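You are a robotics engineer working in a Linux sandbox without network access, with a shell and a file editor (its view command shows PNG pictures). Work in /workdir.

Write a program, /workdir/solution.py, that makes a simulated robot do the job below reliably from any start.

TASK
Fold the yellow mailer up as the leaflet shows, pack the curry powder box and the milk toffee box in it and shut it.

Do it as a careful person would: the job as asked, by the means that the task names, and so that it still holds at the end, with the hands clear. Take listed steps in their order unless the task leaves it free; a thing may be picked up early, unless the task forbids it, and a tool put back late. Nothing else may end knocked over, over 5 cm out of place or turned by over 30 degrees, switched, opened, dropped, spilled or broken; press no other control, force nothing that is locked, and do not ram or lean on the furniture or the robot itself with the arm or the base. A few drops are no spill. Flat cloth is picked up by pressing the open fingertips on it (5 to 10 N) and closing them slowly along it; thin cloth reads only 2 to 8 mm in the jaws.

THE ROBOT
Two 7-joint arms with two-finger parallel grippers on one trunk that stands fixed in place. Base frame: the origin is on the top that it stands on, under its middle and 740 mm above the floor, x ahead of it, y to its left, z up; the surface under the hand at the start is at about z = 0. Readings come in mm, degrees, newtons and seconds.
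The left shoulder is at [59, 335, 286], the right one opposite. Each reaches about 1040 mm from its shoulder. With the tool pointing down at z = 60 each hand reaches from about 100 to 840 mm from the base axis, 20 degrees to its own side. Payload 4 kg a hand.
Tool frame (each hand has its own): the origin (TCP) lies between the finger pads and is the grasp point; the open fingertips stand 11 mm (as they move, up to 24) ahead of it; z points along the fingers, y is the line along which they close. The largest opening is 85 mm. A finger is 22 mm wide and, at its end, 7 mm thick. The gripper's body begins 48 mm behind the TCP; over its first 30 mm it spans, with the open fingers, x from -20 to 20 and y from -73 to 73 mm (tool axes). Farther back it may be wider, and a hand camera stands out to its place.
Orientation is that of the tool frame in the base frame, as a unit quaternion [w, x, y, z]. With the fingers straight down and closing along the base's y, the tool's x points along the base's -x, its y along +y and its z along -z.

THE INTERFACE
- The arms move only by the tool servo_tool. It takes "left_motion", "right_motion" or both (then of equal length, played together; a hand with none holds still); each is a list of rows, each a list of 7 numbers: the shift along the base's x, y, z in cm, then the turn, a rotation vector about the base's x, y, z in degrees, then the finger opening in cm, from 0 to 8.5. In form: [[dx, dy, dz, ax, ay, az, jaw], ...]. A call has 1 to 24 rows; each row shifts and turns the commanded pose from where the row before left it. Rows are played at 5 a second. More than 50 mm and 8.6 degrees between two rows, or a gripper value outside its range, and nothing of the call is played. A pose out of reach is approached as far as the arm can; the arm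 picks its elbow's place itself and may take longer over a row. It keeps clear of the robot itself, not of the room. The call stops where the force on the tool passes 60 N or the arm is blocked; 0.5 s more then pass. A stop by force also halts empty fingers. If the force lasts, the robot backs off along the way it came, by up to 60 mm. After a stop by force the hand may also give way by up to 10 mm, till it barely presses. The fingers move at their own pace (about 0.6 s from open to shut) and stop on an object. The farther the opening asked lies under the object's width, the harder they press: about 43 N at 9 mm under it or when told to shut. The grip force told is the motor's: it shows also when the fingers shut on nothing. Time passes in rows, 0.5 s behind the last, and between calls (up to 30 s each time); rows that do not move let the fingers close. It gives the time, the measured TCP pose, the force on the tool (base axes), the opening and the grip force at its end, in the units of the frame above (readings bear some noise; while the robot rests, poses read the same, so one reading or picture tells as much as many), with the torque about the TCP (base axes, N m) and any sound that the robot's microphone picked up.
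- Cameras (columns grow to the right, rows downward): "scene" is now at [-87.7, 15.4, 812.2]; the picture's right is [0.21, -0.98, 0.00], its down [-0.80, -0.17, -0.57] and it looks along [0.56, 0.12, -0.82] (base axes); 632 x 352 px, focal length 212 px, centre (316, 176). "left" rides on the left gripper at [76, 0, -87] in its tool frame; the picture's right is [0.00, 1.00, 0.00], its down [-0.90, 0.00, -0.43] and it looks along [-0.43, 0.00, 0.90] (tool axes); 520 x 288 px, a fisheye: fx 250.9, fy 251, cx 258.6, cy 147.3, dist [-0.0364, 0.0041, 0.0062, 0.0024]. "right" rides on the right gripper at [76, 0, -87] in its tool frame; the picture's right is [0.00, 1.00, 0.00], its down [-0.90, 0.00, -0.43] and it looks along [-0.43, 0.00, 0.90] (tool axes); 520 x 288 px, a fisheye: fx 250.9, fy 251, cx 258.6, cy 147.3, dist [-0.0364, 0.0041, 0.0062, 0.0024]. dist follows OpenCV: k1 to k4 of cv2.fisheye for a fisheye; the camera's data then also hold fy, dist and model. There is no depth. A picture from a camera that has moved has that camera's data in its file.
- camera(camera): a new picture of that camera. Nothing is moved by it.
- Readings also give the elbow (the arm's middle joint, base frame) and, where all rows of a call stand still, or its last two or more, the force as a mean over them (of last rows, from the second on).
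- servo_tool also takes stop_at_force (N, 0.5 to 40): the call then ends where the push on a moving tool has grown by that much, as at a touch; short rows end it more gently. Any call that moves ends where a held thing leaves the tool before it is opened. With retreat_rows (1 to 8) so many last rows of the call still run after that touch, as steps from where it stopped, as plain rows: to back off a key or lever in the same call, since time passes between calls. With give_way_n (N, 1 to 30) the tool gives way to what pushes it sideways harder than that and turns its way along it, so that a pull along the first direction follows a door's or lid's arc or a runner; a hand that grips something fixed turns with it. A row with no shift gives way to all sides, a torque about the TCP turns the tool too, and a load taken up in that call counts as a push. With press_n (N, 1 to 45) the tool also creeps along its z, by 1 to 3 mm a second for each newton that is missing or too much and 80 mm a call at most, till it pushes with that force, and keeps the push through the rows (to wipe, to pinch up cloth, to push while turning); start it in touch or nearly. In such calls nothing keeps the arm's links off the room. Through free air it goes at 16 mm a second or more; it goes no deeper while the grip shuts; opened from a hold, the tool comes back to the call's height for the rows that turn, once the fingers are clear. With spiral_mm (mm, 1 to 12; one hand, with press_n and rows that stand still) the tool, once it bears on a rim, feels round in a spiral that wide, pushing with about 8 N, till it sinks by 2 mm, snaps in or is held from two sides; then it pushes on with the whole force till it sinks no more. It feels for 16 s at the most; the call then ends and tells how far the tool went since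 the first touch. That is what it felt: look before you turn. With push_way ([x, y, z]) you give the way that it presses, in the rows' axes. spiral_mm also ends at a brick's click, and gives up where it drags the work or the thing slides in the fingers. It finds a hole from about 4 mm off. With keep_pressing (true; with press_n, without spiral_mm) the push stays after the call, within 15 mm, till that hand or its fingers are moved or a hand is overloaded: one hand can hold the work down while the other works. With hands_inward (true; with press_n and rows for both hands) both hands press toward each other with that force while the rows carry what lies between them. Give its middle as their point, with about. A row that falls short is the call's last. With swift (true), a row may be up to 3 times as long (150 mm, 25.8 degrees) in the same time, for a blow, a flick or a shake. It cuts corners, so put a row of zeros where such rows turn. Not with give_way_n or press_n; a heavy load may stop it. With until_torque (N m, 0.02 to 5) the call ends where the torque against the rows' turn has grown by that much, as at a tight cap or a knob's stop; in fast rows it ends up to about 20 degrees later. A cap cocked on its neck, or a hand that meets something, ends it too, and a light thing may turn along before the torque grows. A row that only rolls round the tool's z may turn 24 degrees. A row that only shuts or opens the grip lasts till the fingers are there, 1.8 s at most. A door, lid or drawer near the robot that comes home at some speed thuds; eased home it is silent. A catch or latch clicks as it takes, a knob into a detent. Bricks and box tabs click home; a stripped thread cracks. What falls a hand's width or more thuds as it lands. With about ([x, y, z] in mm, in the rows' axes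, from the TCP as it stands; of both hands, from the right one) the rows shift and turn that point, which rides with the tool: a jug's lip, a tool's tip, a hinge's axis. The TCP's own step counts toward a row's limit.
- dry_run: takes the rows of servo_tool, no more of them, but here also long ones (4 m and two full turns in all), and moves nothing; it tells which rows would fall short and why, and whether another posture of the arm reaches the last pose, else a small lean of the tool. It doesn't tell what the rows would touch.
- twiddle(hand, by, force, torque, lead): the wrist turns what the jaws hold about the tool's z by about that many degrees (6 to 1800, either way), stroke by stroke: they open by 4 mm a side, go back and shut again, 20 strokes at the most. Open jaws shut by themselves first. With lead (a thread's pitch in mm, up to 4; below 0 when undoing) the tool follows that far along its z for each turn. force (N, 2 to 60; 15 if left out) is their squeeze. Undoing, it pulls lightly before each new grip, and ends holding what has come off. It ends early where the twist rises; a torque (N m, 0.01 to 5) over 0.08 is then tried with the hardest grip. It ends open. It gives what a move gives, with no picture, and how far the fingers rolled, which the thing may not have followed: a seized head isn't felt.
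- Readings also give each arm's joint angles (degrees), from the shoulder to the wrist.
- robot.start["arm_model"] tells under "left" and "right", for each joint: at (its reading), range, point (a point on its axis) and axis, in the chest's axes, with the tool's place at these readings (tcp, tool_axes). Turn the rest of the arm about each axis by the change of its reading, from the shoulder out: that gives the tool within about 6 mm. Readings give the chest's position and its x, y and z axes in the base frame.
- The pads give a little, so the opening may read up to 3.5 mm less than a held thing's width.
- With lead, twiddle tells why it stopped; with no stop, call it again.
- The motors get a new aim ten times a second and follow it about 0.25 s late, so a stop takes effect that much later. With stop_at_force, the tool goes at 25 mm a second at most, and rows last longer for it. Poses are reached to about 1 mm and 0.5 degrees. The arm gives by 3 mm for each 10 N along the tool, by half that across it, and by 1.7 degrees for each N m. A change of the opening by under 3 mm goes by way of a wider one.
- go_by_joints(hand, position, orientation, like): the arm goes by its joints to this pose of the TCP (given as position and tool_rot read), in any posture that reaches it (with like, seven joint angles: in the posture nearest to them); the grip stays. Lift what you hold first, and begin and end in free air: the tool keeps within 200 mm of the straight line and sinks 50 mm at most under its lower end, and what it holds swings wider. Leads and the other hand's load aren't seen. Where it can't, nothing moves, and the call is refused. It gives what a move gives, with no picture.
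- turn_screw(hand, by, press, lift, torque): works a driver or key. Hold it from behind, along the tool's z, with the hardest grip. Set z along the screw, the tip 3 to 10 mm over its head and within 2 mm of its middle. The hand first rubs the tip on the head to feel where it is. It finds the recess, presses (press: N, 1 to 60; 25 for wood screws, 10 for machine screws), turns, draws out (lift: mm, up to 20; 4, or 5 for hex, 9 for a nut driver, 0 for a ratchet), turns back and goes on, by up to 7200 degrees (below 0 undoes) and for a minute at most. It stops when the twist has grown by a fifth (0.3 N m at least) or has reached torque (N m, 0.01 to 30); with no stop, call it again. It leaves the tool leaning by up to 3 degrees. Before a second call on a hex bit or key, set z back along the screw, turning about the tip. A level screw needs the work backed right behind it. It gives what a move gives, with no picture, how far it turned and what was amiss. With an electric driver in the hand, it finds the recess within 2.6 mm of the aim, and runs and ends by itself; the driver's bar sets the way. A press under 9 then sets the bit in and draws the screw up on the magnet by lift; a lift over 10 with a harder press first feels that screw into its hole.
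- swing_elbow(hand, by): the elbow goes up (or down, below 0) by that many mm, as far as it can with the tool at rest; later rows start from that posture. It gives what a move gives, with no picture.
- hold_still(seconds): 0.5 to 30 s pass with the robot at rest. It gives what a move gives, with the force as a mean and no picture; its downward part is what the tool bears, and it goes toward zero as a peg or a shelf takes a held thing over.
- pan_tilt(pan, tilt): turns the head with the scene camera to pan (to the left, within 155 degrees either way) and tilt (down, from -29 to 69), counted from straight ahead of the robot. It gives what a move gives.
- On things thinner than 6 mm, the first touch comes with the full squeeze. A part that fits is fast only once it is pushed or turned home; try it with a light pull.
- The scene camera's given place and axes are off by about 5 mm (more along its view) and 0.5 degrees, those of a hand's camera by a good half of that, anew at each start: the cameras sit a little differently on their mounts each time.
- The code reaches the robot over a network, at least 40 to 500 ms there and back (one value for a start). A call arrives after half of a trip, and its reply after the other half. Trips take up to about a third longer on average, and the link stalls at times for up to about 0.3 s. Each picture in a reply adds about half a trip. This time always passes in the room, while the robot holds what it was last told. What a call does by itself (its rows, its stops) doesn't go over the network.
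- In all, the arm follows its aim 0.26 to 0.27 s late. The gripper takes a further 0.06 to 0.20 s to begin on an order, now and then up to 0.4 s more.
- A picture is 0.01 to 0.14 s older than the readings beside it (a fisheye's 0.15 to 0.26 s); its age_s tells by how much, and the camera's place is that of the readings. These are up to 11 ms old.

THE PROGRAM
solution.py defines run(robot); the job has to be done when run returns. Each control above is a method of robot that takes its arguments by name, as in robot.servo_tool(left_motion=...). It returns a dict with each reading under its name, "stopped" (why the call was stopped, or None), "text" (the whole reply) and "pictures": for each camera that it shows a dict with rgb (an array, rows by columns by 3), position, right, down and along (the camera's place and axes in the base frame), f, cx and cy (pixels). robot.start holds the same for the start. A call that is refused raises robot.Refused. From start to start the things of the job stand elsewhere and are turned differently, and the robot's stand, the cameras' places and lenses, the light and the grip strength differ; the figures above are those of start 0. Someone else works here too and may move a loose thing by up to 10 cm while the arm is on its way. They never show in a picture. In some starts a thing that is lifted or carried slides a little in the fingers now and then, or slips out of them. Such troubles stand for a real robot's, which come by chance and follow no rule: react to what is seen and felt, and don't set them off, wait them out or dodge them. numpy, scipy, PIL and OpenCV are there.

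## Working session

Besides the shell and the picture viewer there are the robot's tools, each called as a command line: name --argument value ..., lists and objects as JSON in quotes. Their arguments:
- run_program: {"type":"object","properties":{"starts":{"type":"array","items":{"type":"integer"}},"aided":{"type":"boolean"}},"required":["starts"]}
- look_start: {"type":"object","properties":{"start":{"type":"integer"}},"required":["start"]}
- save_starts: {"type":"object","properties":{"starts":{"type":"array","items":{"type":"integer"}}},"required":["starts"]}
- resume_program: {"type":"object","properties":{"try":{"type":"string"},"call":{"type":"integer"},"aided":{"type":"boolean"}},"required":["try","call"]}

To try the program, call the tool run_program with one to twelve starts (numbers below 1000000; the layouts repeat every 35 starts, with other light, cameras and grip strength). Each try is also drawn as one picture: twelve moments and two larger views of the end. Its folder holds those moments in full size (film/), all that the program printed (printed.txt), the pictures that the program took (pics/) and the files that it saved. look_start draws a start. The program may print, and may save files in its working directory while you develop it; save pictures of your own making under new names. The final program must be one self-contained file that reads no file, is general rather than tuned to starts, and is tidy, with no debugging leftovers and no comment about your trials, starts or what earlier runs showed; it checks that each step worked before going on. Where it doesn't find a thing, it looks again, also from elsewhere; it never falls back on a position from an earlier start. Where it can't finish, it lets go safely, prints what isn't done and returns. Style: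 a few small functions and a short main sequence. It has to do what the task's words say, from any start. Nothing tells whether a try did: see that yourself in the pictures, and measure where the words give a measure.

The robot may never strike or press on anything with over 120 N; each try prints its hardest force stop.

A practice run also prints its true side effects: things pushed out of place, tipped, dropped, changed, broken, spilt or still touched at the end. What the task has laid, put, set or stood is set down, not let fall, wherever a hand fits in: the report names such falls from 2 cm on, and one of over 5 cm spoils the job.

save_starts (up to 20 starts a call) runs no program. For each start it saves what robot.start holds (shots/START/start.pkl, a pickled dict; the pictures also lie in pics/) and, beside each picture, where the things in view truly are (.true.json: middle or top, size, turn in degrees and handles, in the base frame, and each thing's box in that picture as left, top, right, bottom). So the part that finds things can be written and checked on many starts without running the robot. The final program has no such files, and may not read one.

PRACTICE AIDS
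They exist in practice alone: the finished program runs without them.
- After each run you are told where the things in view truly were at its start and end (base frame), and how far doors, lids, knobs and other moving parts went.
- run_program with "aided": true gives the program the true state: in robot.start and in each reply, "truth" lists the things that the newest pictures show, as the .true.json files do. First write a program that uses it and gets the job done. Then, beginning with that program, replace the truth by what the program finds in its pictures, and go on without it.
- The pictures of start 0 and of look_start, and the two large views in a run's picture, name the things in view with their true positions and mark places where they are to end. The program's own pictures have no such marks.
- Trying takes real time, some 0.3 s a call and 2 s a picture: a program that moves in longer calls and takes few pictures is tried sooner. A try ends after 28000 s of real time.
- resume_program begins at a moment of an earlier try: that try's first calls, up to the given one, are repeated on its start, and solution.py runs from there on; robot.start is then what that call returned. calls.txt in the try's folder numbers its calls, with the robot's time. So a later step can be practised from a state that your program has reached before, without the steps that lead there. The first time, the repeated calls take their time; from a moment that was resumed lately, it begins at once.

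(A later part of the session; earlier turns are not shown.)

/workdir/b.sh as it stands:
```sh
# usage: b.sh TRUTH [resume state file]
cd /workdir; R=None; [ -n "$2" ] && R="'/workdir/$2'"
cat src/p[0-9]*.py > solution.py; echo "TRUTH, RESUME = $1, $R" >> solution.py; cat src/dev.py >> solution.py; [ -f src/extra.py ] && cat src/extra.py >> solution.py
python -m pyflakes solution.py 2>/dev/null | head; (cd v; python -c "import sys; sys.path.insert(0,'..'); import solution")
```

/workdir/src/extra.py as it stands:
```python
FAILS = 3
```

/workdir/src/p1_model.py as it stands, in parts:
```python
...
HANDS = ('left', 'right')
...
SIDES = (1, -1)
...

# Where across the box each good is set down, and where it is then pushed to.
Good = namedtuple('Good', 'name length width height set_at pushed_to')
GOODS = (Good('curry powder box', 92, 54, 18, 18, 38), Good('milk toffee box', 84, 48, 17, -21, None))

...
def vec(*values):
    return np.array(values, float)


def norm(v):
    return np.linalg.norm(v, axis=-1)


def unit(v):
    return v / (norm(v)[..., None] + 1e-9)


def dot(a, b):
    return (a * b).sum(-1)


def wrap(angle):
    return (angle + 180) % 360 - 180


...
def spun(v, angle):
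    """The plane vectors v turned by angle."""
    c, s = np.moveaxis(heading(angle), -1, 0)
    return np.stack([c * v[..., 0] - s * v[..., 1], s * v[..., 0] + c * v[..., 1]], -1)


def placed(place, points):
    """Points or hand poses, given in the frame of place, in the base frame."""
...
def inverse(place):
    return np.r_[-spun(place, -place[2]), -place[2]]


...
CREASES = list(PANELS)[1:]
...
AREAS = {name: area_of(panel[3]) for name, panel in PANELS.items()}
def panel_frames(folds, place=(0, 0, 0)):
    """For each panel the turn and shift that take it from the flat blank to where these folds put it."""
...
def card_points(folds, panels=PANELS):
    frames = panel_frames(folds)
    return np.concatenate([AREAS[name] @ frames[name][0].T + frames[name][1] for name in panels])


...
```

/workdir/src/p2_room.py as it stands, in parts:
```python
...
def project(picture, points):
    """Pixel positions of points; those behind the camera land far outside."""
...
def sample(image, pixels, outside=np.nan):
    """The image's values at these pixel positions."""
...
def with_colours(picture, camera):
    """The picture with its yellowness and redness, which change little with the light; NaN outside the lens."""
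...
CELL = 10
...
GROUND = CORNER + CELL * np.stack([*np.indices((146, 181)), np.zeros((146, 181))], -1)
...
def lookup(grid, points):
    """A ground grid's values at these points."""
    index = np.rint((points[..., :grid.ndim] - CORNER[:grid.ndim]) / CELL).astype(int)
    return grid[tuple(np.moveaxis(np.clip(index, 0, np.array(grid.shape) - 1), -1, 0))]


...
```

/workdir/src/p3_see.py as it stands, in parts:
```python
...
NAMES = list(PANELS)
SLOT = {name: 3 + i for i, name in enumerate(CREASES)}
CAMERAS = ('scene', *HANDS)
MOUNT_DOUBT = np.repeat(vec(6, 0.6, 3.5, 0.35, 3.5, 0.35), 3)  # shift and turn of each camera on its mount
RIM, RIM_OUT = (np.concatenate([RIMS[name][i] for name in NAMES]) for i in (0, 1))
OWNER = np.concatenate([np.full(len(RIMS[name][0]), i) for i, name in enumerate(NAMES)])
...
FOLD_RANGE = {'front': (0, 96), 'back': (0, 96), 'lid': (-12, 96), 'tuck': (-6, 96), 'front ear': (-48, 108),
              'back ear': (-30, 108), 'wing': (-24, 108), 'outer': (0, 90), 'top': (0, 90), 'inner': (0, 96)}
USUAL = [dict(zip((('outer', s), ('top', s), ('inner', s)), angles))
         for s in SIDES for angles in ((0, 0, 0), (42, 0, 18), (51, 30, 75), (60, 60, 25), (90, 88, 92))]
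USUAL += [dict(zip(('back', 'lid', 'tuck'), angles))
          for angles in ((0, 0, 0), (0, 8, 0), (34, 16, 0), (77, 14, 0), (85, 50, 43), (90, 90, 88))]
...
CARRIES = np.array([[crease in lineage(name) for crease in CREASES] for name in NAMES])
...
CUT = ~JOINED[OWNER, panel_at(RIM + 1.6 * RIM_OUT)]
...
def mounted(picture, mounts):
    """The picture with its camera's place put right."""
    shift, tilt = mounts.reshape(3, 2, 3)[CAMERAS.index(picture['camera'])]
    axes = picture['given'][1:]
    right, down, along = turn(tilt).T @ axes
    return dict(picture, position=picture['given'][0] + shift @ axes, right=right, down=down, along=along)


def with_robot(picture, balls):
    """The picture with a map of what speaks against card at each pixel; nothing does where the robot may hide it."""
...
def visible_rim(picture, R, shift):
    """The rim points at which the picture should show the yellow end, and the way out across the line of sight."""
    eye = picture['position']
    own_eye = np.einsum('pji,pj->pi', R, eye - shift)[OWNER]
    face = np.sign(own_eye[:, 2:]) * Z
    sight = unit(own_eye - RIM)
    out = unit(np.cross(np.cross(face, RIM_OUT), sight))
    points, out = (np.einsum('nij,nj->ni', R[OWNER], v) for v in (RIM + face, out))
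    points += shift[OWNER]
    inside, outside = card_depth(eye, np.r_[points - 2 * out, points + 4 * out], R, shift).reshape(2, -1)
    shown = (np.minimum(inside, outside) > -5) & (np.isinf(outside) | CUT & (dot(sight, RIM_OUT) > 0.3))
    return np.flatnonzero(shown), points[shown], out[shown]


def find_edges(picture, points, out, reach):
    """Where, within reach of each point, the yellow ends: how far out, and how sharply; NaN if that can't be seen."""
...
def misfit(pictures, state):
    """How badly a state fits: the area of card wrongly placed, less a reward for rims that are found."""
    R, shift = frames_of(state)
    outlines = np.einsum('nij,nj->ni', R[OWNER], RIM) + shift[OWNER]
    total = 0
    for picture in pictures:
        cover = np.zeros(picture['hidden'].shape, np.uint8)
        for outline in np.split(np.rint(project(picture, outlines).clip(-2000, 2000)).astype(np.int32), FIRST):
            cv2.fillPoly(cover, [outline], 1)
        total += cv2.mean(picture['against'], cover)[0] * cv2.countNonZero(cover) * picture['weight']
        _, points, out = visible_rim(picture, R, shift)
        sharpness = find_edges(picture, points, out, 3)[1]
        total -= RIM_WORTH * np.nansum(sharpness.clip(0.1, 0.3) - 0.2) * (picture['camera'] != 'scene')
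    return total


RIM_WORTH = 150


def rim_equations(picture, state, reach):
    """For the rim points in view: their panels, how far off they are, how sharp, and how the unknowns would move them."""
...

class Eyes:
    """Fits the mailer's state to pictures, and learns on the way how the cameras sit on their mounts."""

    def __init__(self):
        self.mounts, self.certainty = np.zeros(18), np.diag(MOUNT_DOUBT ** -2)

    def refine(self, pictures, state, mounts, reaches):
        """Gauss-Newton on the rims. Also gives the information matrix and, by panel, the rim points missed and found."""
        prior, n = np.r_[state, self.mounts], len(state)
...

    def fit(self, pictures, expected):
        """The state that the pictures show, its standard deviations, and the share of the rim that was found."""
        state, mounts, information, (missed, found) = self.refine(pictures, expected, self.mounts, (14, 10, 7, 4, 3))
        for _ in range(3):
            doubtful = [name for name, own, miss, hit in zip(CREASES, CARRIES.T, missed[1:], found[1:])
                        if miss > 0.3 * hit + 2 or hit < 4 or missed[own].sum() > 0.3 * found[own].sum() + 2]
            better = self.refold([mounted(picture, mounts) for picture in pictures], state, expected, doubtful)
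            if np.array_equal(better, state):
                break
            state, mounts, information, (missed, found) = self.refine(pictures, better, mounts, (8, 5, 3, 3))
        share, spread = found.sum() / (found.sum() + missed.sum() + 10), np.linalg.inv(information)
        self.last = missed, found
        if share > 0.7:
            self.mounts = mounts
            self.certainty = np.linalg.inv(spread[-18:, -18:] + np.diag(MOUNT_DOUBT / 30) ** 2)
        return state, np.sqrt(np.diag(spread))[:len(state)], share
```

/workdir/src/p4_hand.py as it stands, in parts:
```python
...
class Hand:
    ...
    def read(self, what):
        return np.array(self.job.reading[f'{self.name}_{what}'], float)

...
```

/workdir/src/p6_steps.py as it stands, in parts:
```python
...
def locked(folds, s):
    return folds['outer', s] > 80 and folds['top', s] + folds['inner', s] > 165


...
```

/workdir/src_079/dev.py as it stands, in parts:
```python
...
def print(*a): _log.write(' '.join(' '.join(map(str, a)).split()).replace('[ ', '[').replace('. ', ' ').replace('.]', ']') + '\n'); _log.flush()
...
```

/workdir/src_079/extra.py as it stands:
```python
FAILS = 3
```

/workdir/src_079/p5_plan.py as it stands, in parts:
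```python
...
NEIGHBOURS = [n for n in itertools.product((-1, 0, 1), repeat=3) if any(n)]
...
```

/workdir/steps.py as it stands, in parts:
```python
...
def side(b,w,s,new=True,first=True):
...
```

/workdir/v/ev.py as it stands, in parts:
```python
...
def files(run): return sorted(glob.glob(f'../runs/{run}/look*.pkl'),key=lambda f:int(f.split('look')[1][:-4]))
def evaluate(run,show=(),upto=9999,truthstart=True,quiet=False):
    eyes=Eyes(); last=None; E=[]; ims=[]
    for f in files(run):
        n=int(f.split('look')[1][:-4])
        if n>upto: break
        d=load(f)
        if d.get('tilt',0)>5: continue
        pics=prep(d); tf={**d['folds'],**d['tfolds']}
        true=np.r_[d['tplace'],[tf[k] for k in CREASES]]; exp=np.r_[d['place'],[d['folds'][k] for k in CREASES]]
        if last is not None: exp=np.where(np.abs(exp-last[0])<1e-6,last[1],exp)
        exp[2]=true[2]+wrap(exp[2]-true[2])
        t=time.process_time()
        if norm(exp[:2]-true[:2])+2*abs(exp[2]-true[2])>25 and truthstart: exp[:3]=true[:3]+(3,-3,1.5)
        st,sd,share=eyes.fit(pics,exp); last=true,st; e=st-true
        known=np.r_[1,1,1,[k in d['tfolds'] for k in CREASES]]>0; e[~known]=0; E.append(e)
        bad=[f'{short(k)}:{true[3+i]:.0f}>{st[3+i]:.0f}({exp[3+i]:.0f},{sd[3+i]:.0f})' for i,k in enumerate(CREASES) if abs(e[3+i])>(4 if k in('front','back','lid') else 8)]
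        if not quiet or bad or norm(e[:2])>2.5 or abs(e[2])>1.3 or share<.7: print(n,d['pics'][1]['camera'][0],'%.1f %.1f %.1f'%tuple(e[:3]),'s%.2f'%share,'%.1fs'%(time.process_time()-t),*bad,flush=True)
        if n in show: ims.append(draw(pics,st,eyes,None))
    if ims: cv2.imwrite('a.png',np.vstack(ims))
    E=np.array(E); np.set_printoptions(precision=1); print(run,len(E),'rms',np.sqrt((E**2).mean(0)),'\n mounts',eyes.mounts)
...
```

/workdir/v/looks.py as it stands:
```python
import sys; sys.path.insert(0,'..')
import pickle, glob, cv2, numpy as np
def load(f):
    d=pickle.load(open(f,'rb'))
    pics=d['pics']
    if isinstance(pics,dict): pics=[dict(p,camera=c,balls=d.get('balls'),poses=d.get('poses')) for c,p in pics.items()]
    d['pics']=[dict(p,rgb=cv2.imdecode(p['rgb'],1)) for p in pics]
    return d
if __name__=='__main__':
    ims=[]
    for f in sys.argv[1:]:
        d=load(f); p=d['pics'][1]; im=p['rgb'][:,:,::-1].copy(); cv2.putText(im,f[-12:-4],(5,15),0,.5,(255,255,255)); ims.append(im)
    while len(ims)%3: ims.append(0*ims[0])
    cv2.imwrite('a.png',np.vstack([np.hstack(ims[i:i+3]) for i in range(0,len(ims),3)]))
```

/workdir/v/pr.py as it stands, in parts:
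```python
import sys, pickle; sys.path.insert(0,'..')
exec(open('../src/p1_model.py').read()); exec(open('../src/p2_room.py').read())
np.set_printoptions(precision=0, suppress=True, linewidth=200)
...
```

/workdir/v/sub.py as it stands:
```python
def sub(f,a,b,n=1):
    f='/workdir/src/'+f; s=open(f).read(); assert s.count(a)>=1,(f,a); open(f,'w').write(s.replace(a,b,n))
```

View /workdir/v/a.png

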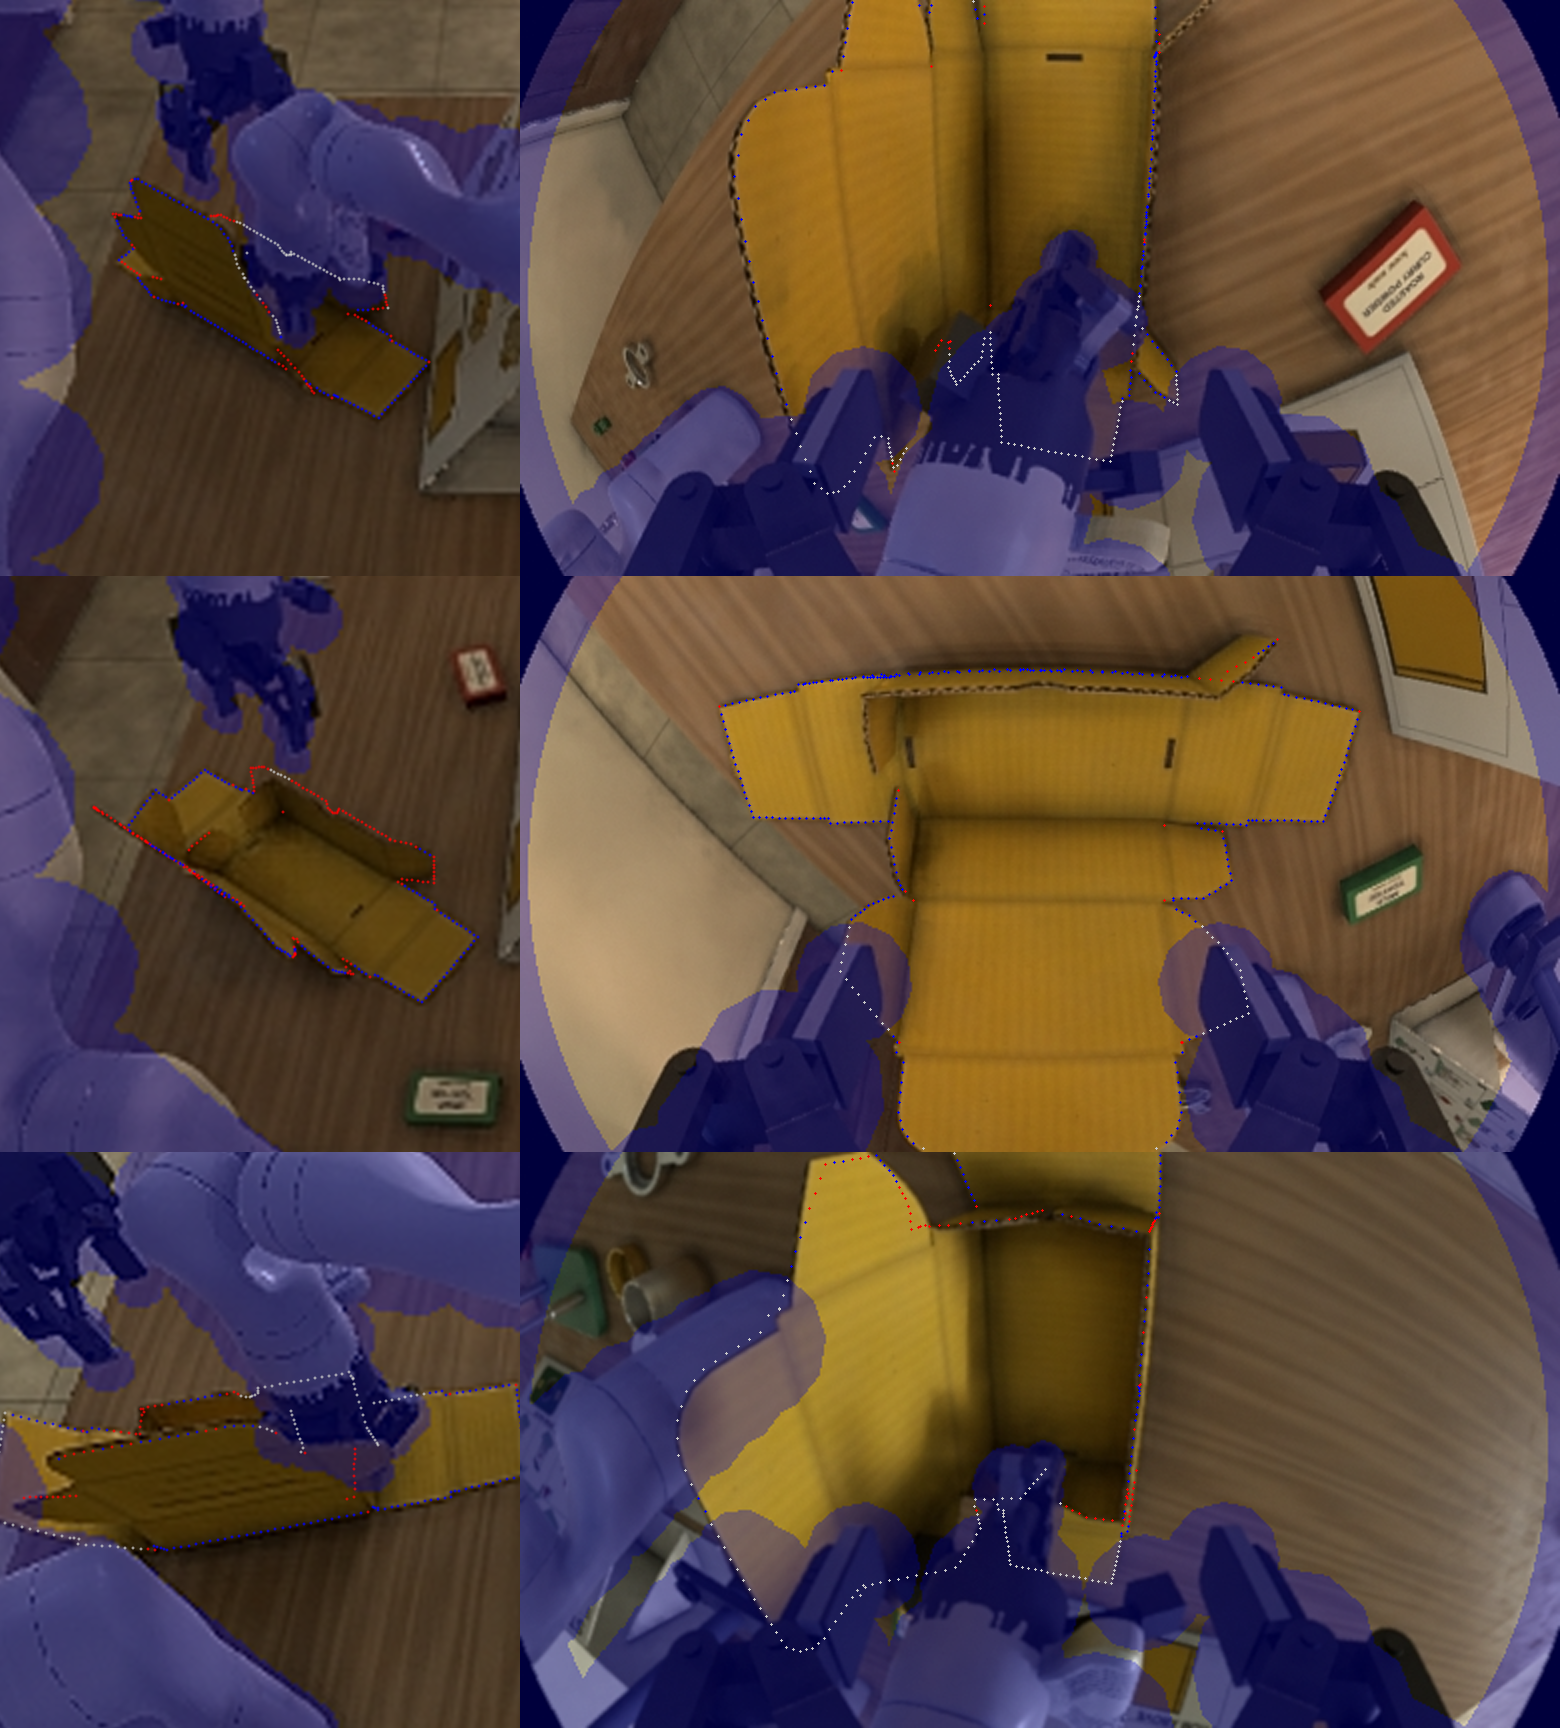

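```bash
cd /workdir/v; python - <<'E'
from sub import sub
f='p3_see.py'
sub(f,"""    shown = (np.minimum(inside, outside) > -5) & (np.isinf(outside) | CUT & (dot(sight, RIM_OUT) > 0.3))
""","""    against_room, dark_strip = np.isinf(outside) & (np.abs(sight[:, 2]) > 0.08), CUT & (dot(sight, RIM_OUT) > 0.3)
    shown = (np.minimum(inside, outside) > -5) & (against_room | dark_strip)
""")
sub(f,"""        _, points, out = visible_rim(picture, R, shift)
        sharpness = find_edges(picture, points, out, 3)[1]
        total -= RIM_WORTH * np.nansum(sharpness.clip(0.1, 0.3) - 0.2) * (picture['camera'] != 'scene')
    return total


RIM_WORTH = 150
""","""        if picture['camera'] != 'scene':
            _, points, out = visible_rim(picture, R, shift)
            offset, sharpness = find_edges(picture, points, out, 3)
            cells = project(picture, points + np.nan_to_num(offset)[:, None] * out) // 6 @ (1, 1000)
            total -= 200 * np.nansum(sharpness[np.unique(cells, return_index=True)[1]].clip(0.08, 0.28) - 0.18)
    return total
""")
s=open('/workdir/src/p3_see.py').read(); s=s[:s.index('class Eyes')]
s+='''def settled(state):
    """Which creases can't move any more, being part of a locked side."""
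    folds = dict(zip(CREASES, state[3:]))
    return np.array([name[0] in ('front ear', 'back ear', 'outer', 'top', 'inner') and locked(folds, name[1]) for name in CREASES])


def refold(pictures, state, expected, creases):
    """Try these creases in their usual poses and at all angles, alone or with the next panel keeping its direction."""
    def cost(state):
        return misfit(pictures, state) + np.abs(state - expected)[3:].clip(max=30).sum() * 3

    def changed(change):
        return np.r_[state[:3], [change.get(name, angle) for name, angle in zip(CREASES, state[3:])]]

    state = min([state] + [changed(usual) for usual in USUAL if set(list(usual)[:3]) & set(creases)], key=cost)
    for name in creases:
        if settled(state)[CREASES.index(name)]:
            continue
        low, high = FOLD_RANGE[name if name in FOLD_RANGE else name[0]]
        follower = 'lid' if name == 'back' else ('inner', name[1]) if name[0] == 'outer' else None
        changes = [{name: angle} for angle in range(low, high + 1, 6)]
        if follower:
            changes += [{name: angle, follower: state[SLOT[follower]] + state[SLOT[name]] - angle}
                        for angle in state[SLOT[name]] + vec(-24, -16, -8, 8, 16, 24) if low <= angle <= high]
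        state = min([state] + [changed(change) for change in changes], key=cost)
    return state


class Eyes:
    """Fits the mailer's state to pictures, and learns on the way how the cameras sit on their mounts."""

    def __init__(self):
        self.mounts, self.certainty = np.zeros(18), np.diag(MOUNT_DOUBT ** -2)

    def refine(self, pictures, state, play, reaches):
        """Gauss-Newton on the rims, with the creases taken to be within play of where they are said to be."""
        prior, n = np.r_[state, self.mounts], len(state)
        guess, trust = prior.copy(), np.zeros((n + 18, n + 18))
        trust[:n, :n], trust[n:, n:] = np.diag(np.r_[20, 20, 10, np.where(settled(state), 0.1, play)] ** -2), self.certainty
        for reach in reaches:
            rows = [rim_equations(mounted(picture, guess[n:]), guess[:n], reach) for picture in pictures]
            panel, offset, sharpness, doubt, slopes = (np.concatenate(part) for part in zip(*rows))
            change = np.zeros(n + 18)
            for _ in range(4):
                off = (offset - slopes @ change) / np.hypot(0.6 * doubt, reach / 4)
                weight = np.clip(sharpness / 0.12 - 1, 0, 1) / (1 + off ** 2) ** 2 / (doubt ** 2 + reach ** 2 / 8)
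                information = trust + slopes.T * weight @ slopes
                change = np.linalg.solve(information, slopes.T @ (weight * offset) + trust @ (prior - guess))
            guess += change
        found = (sharpness > 0.16) & (np.abs(off) < 1.5)
        sharp = np.concatenate([np.full(len(row[0]), picture['camera'] != 'scene') for row, picture in zip(rows, pictures)])
        return Fit(guess[:n], guess[n:], np.linalg.inv(information),
                   *(np.bincount(panel[kind & sharp], minlength=len(NAMES)) for kind in (~found, found)))

    def fit(self, pictures, expected, thorough):
        """The state that the pictures show. A thorough fit also finds creases that are far from what was expected."""
        fit = self.refine(pictures, expected, 6 if thorough else 3, (14, 10, 7, 4, 3))
        for _ in range(3 * thorough):
            doubtful = [name for name, own, missed, found in zip(CREASES, CARRIES.T, fit.missed[1:], fit.found[1:])
                        if missed > 0.3 * found + 2 or found < 4 or fit.missed[own].sum() > 0.3 * fit.found[own].sum() + 2]
            better = refold([mounted(picture, fit.mounts) for picture in pictures], fit.state, expected, doubtful)
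            if np.array_equal(better, fit.state):
                break
            fit = self.refine(pictures, better, 6, (8, 5, 3, 3))
        return fit

    def learn(self, fit):
        if fit.share() > 0.7:
            self.mounts = fit.mounts
            self.certainty = np.linalg.inv(fit.spread[-18:, -18:] + np.diag(MOUNT_DOUBT / 30) ** 2)


class Fit(namedtuple('Fit', 'state mounts spread missed found')):
    """A fitted state; missed and found count, by panel, the rim points that the hands' cameras should show."""

    def share(self):
        return self.found.sum() / (self.found.sum() + self.missed.sum() + 10)
'''
open('/workdir/src/p3_see.py','w').write(s)
sub(f,"""USUAL += [dict(zip(('back',""","""USUAL += [{('outer', s): 90, ('top', s): 88, ('inner', s): 92, ('front ear', s): 90, ('back ear', s): 90} for s in SIDES]
USUAL += [dict(zip(('back',""")
sub(f,", (60, 60, 25), (90, 88, 92))]",", (60, 60, 25))]")
s=open('ev.py').read()
s=s.replace("st,sd,share=eyes.fit(pics,exp); last=true,st; e=st-true","""th=min(q[2] for q in d['pics'][0]['poses'].values())>75; fit=eyes.fit(pics,exp,th); eyes.learn(fit); st,sd,share=fit.state,np.sqrt(np.diag(fit.spread)),fit.share(); last=true,st; e=st-true
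        for s in SIDES: e[SLOT['inner',s]]+=e[SLOT['top',s]]; e[SLOT['top',s]]=0
        e[3:][settled(st)&settled(true)]=0""").replace("print(n,d['pics'][1]['camera'][0],","print(n,d['pics'][1]['camera'][0]+'hT'[int(th)],").replace("share<.7","share<.6")
open('ev.py','w').write(s)
E
cd ..; ./b.sh True; cd v; (python ev.py 079_start25 077_start24 q > e1.txt & python ev.py 077_start12 q > e2.txt; wait); cat e1.txt e2.txt
```

```text
539 lT -1.2 -0.3 -0.3 s0.86 3.7s w-:-16>-24(-16,3)
555 lh -0.6 -0.1 0.3 s0.70 0.1s w-:-16>-24(-24,3)
618 lh -0.7 -0.5 -0.1 s0.33 0.1s w+:15>77(77,3)
656 lh -0.5 0.3 0.4 s0.51 0.1s L:-6>-1(0,2) w+:13>40(41,3)
079_start25 29 rms [ 1.3  0.4  0.2  1.   1.   1.4  1.   1.7  0.9 12.7  0.8  0.   0.8  1.3  1.2  2.3  0.7  0.   0.8] 
 mounts [  4.    2.  -10.8  -0.5  -0.3   0.2  -0.6   1.1  -2.7   0.2   0.1  -0.1   2.2   3.1  -5.7   0.1   0.2   0.3]
158 lT 1.1 0.9 -0.7 s0.75 5.1s F:68>73(29,1) fe+:-0>10(-1,6) fe-:-0>11(-1,6)
177 rT 4.0 1.2 0.1 s0.87 3.5s
189 lh 3.4 0.8 -0.1 s0.90 0.1s
252 lT 0.4 -3.1 0.3 s0.91 4.6s
309 lT 0.7 -1.3 -0.1 s0.82 6.0s be+:-29>6(6,6)
342 lh 0.5 -1.6 0.2 s0.60 0.1s
077_start24 16 rms [1.5 1.3 0.4 1.5 1.3 1.7 2.1 2.7 9.  2.5 1.8 0.  2.  2.9 1.8 0.8 1.8 0.  1.4] 
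 mounts [ 1.5 -3.  -4.1  0.1 -0.2  0.2  2.4  0.9 -1.1 -0.2  0.2 -0.2 -3.1  1.1 -9.1  0.1 -0.4  0.3]
28 lh 1.6 -2.1 0.2 s0.84 0.1s
244 lh -1.8 -0.5 -0.1 s0.36 0.1s F:93>84(83,2) B:67>84(86,2)
333 rh -2.6 0.2 0.0 s0.92 0.1s
504 lh -0.2 -0.1 0.0 s0.25 0.1s L:-2>12(14,2)
560 lh -0.0 0.1 -0.2 s0.44 0.1s L:-8>2(2,2)
077_start12 48 rms [1.2 0.8 0.3 1.7 2.7 2.7 2.  0.9 0.5 1.5 0.2 0.  0.4 1.2 0.6 0.9 0.4 0.  0.5] 
 mounts [ 2.3 -1.  -2.9 -1.   0.1 -0.  -1.4 -1.  -1.7 -0.1  0.2 -0.   1.4  0.9  3.7 -0.1  0.1  0.1]
```

```bash
cd /workdir/v; python - <<'E'
from sub import sub
f='p3_see.py'
sub(f,"""class Eyes:""",'''def search(pictures, state, radius):
    """The state moved to the place, within radius, where the card covers the most yellow."""
    card = card_points(dict(zip(CREASES, state[3:])))[::3]
    low = GROUND[:, :, None] + CELL * np.arange(int(card[:, 2].max() / CELL) + 2)[:, None] * Z
    against = sum(sample(p['against'], project(p, low.reshape(len(low), -1, 3)), 0) for p in pictures).reshape(low.shape[:3])
    spots = GROUND[::2, ::2][(norm(GROUND[::2, ::2, :2] - state[:2]) < radius) & (against[::2, ::2].min(-1) < -0.5)]
    options = [state[:3]]
    for yaw in range(0, 360, 10) if len(spots) else ():
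        cost = lookup(against.clip(-1, 1), spots[:, None] + placed((0, 0, yaw), card)).sum(-1)
        options.append(np.r_[spots[cost.argmin(), :2], state[2] + wrap(yaw - state[2])])

    def cost(place):
        return misfit(pictures, np.r_[place, state[3:]])

    def descend(place):
        for step in (12, 12, 6, 6, 3):
            for way in np.diag((1, 1, 0.4)) * step:
                place = min((place, place + way, place - way), key=cost)
        return place

    return np.r_[min(map(descend, sorted(options, key=cost)[:3]), key=cost), state[3:]]


def view_cost(folds, eyes):
    """How badly cameras at these points would see the mailer: panels edge-on, or an open lid from behind."""
    cost = 0
    for name, (R, shift) in panel_frames(folds).items():
        facing = unit(eyes - R @ AREAS[name].mean(0) - shift) @ R[:, 2]
        cost += 300 * np.maximum(0, 0.2 - np.abs(facing))
        if name == 'lid' and folds['back'] + folds['lid'] < 125:
            cost += 200 * (facing < 0)
    return cost


class Eyes:''')
sub(f,"""        self.mounts, self.certainty = np.zeros(18), np.diag(MOUNT_DOUBT ** -2)
""","""        self.mounts, self.certainty = np.zeros(18), np.diag(MOUNT_DOUBT ** -2)
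        self.tried = set()  # the hands whose cameras have seen the mailer from several sides
""")
sub(f,"""    def learn(self, fit):
        if fit.share() > 0.7:
            self.mounts = fit.mounts
            self.certainty = np.linalg.inv(fit.spread[-18:, -18:] + np.diag(MOUNT_DOUBT / 30) ** 2)
""",'''    def find(self, pictures, expected, thorough):
        """The best fit; the mailer is searched for if it isn't seen where it was expected."""
        fit = self.refine(pictures, expected, 3, (14, 10, 7, 4, 3))
        if fit.share() < GOOD_SHARE:
            moved = search([mounted(picture, self.mounts) for picture in pictures], expected, 250)
            return max(fit, self.fit(pictures, moved), self.fit(pictures, expected), key=Fit.share)
        return self.fit(pictures, np.r_[fit.state[:3], expected[3:]]) if thorough else fit

    def learn(self, fit):
        self.mounts = fit.mounts
        self.certainty = np.linalg.inv(fit.spread[-18:, -18:] + np.diag(MOUNT_DOUBT / 30) ** 2)
''')
sub(f,'''    def fit(self, pictures, expected, thorough):
        """The state that the pictures show. A thorough fit also finds creases that are far from what was expected."""
        fit = self.refine(pictures, expected, 6 if thorough else 3, (14, 10, 7, 4, 3))
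        for _ in range(3 * thorough):
''','''    def fit(self, pictures, expected):
        """A thorough fit, which also finds creases that are far from what was expected."""
        fit = self.refine(pictures, expected, 6, (14, 10, 7, 4, 3))
        for _ in range(3):
''')
sub(f,"CAMERAS = ('scene', *HANDS)\n","CAMERAS = ('scene', *HANDS)\nGOOD_SHARE = 0.68  # of the rim is found where the fit is right\n")
open('/workdir/src/p3_see.py','a').write('''

# ---------------------------------------------------------------- seeing the goods

BORDER = 8  # a good's top is a pale label in a border of its own colour


def label_pattern(good, points):
    """Weights for points in a good's frame that add up to 1 on its border and to -1 on its label."""
    depth = np.minimum(good.length / 2 - np.abs(points[..., 0]), good.width / 2 - np.abs(points[..., 1]))
    border, label = (depth > 1) & (depth < BORDER), depth >= BORDER
    return (border / border.sum() - label / label.sum()).astype(np.float32)


def locate_good(good, picture, near, radius):
    """How well the picture shows a good within radius of near, and its place."""
    tint = np.nan_to_num(np.clip((picture['red'] - good.tint[0]) / (good.tint[1] - good.tint[0]), 0, 1))

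    def grid(size, step):
        return np.stack(np.meshgrid(*[np.arange(-(size // step), size // step + 1) * float(step)] * 2), -1)

    def seen(points):
        return sample(tint, project(picture, np.concatenate([points, np.full_like(points[..., :1], good.height)], -1)), 0)

    area, patch = near[:2] + grid(radius, 3), grid(54, 3)
    top = seen(area)
    scores = np.array([cv2.filter2D(top, -1, label_pattern(good, spun(patch, -yaw))) for yaw in range(0, 180, 10)])
    yaw, *spot = np.unravel_index(scores.argmax(), scores.shape)
    place, patch = np.r_[area[tuple(spot)], 10 * yaw], grid(48, 1.5).reshape(-1, 2)
    weights = label_pattern(good, patch)
    patch, weights = patch[weights != 0], weights[weights != 0]
    for step in (3, 2, 1, 1, 0.5):
        places = place + step * np.array([(0, 0, 0), *NEIGHBOURS])
        scores = seen(places[:, None, :2] + spun(patch, places[:, 2:])) @ weights
        place = places[scores.argmax()]
    return scores.max(), place
''')
sub('p1_model.py',"""# Where across the box each good is set down, and where it is then pushed to.
Good = namedtuple('Good', 'name length width height set_at pushed_to')
GOODS = (Good('curry powder box', 92, 54, 18, 18, 38), Good('milk toffee box', 84, 48, 17, -21, None))""",
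"""# tint: the redness at which a good's colour begins and is full. set_at, pushed_to: its way across the box.
Good = namedtuple('Good', 'name length width height tint set_at pushed_to')
GOODS = (Good('curry powder box', 92, 54, 18, (0.18, 0.42), 18, 38),
         Good('milk toffee box', 84, 48, 17, (0.0, -0.22), -21, None))""")
s=open('ev.py').read()
s=s.replace("fit=eyes.fit(pics,exp,th); eyes.learn(fit);","fit=eyes.find(pics,exp,th); fit.share()>GOOD_SHARE and eyes.learn(fit);").replace("truthstart=True","truthstart=False").replace("share<.6","share<GOOD_SHARE")
open('ev.py','w').write(s)
E
cd ..; ./b.sh True; cd v; cat > eg.py <<'E'
from ev import *
import json
np.set_printoptions(precision=1)
E=[]
for f in sorted(glob.glob('../runs/07[4-9]*/good*.pkl')):
    d=pickle.load(open(f,'rb')); g=[g for g in GOODS if g.name==d['good']][0]
    for c,p in d['pics'].items():
        p=with_colours(dict(p,rgb=cv2.imdecode(p['rgb'],1)),c); s,pl=locate_good(g,p,d['tplace']+(20,-30,0),250); e=placed(inverse(d['tplace']),pl); e[2]=wrap(2*(pl[2]-d['tplace'][2]))/2
        print(f[8:19],g.name[0],c[0],'%.2f'%s,e,end=' | ')
print()
for s in sorted(os.listdir('../shots'),key=int):
    st=pickle.load(open(f'../shots/{s}/start.pkl','rb')); T={t['name']:t for f in glob.glob(f'../shots/{s}/pics/*.true.json') for t in (lambda j:j if isinstance(j,list) else j.get('things',j))(json.load(open(f)))}
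    p=with_robot(with_colours(st['pictures']['scene'],'scene'),np.zeros((0,4))); o=''
    for g in GOODS:
        sc,pl=locate_good(g,p,vec(400,0),800); t=T.get(g.name); o+=' %s %.2f'%(g.name[0],sc)+(' e%.0f/%.0f'%(norm(pl[:2]-t['centre'][:2]),wrap(2*(pl[2]-t['yaw']))/2) if t else ' none')
    t0=time.process_time(); x=search([p],np.zeros(19),2000); t=T['yellow mailer']; print(s,o,'mailer e%.0f/%.0f'%(norm(x[:2]-t['centre'][:2]),wrap(x[2]-t['yaw'])),'%.0f'%misfit([p],x),'%.1fs'%(time.process_time()-t0))
E
python eg.py
```

```text
074_start12 m r 0.85 [-0.8 -2.1  0.5] | 074_start19 c l 0.92 [-1.4  3.2 -0.5] | 074_start19 c l 0.93 [-2.8  2.6  0. ] | 074_start24 c l 0.90 [ 0.9  4.2 -0.5] | 074_start24 m r 0.72 [0.2 4.5 0.5] | 074_start24 c l 0.91 [-1.5 -1.  -0.5] | 074_start25 c l 0.93 [-0.5 -1.  -0.5] | 074_start25 m r 0.82 [2.9 2.6 0.5] | 074_start25 m r 0.79 [2.9 2.1 0. ] | 074_start25 c l 0.94 [ 1.7 -0.7  0. ] | 074_start25 m l 0.67 [-0.6  2.  -0.5] | 074_start3/ m r 0.74 [ 1.2 -2.2  0. ] | 074_start3/ c l 0.94 [-1.  -4.1  0. ] | 074_start3/ c l 0.94 [-0.8 -4.5  0. ] | 074_start3/ m l 0.84 [-0.2 -4.3  0. ] | 077_start12 m r 0.84 [-0.9 -1.6  0. ] | 077_start12 c l 0.91 [-0.6 -0.3  0.5] | 077_start12 c l 0.91 [-1.1 -0.1  0. ] | 077_start12 m l 0.86 [-0.3 -2.5  0. ] | 077_start19 c l 0.93 [-2.8  2.6 -0.5] | 077_start24 c l 0.92 [-3.4 -1.  -0.5] | 077_start24 c l 0.91 [-2.5 -2.2 -0.5] | 077_start24 c l 0.92 [-3.3 -1.4 -0.5] | 077_start24 m r 0.73 [-0.3  4.5  0.5] | 077_start25 c l 0.88 [-1.  -1.  -0.5] | 077_start25 m r 0.82 [2.9 2.6 0.5] | 079_start19 c l 0.93 [-2.6  2.1  0. ] | 079_start24 c l 0.92 [-2.9 -0.9 -0.5] | 079_start24 m r 0.72 [-0.3  4.5  0.5] | 079_start24 m r 0.68 [-1.5  4.9  0. ] | 079_start24 m r 0.64 [ 1.2 -4.4  0.5] | 079_start24 m r 0.65 [-0.4 -3.6  0.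 ] | 079_start25 c l 0.87 [ 1.  -2.5 -0.5] | 079_start25 m r 0.82 [2.4 2.6 0.5] | 079_start25 m r 0.81 [3.9 2.1 0.5] | 079_start4/ m r 0.83 [0.8 2.6 0. ] | 079_start4/ m r 0.84 [0.8 2.6 0.5] | 079_start4/ m l 0.85 [-4.6 -0.1  0. ] | 
0  c 0.06 e29/85 m 0.29 e764/-84 mailer e16/0 -8006 0.6s
1  c 0.46 e12/0 m 0.27 e354/-40 mailer e4/0 -17324 0.6s
2  c 0.26 e11/-1 m 0.28 e773/42 mailer e5/-0 -10080 0.6s
3  c 0.29 e31/0 m 0.28 e612/-72 mailer e12/0 -8939 0.6s
4  c 0.34 e19/0 m 0.47 e8/-0 mailer e10/-0 -14275 0.6s
5  c 0.40 e12/-0 m 0.36 e1/-0 mailer e2/-0 -16072 0.6s
6  c 0.27 e8/0 m 0.30 e722/-28 mailer e10/-0 -10198 0.6s
7  c 0.39 e27/0 m 0.41 e13/0 mailer e14/-1 -16937 0.7s
8  c 0.30 e6/-2 m 0.32 e833/66 mailer e11/0 -10457 0.6s
9  c 0.32 e8/-0 m 0.33 e786/72 mailer e14/-0 -8386 0.6s
10  c 0.31 e16/0 m 0.40 e6/-2 mailer e3/-1 -12146 0.6s
11  c 0.19 e25/2 m 0.32 e655/-70 mailer e24/0 -8526 0.6s
12  c 0.30 e16/0 m 0.45 e12/-0 mailer e17/0 -15337 0.5s
13  c 0.47 e9/0 m 0.47 e9/0 mailer e8/0 -24634 0.6s
15  c 0.43 e9/1 m 0.30 e795/30 mailer e11/0 -20868 0.7s
16  c 0.32 e9/-0 m 0.25 e876/-7 mailer e3/-0 -16049 0.6s
17  c 0.40 e5/-0 m 0.29 e511/78 mailer e8/-1 -13062 0.6s
18  c 0.65 e14/0 m 0.51 e20/0 mailer e17/0 -29306 0.6s
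19  c 0.50 e3/0 m 0.40 e902/-30 mailer e4/-1 -26471 0.6s
21  c 0.30 e34/0 m 0.33 e542/-28 mailer e17/-0 -10161 0.5s
22  c 0.15 e16/2 m 0.37 e7/0 mailer e5/-0 -15834 0.6s
23  c 0.41 e9/2 m 0.43 e2/-1 mailer e4/-1 -20352 0.6s
24  c 0.46 e4/0 m 0.22 e497/-2 mailer e5/1 -18200 0.6s
25  c 0.36 e7/-0 m 0.28 e523/29 mailer e12/0 -9147 0.7s
26  c 0.20 e6/-1 m 0.29 e656/-70 mailer e4/1 -10294 0.6s
27  c 0.39 e4/-1 m 0.29 e744/53 mailer e6/1 -12820 0.6s
28  c 0.32 e6/-1 m 0.42 e3/0 mailer e7/0 -10709 0.6s
29  c 0.28 e4/0 m 0.29 e742/-14 mailer e7/-0 -12825 0.6s
30  c 0.32 e8/-2 m 0.31 e548/-84 mailer e8/-1 -9881 0.6s
31  c 0.12 e25/-12 m 0.36 e808/-80 mailer e17/-0 -12483 0.6s
32  c 0.28 e11/0 m 0.40 e654/-82 mailer e4/0 -16109 0.5s
33  c 0.50 e10/0 m 0.56 e1/0 mailer e4/0 -28282 0.7s
34  c 0.36 e15/-2 m 0.42 e6/1 mailer e6/-0 -12626 0.6s
49  c 0.26 e11/-1 m 0.35 e11/-0 mailer e14/0 -16308 0.6s
```

```bash
cd /workdir; echo "STOP='folding the front wall'" > src/extra.py; ./b.sh True
```

```text
(no output)
```

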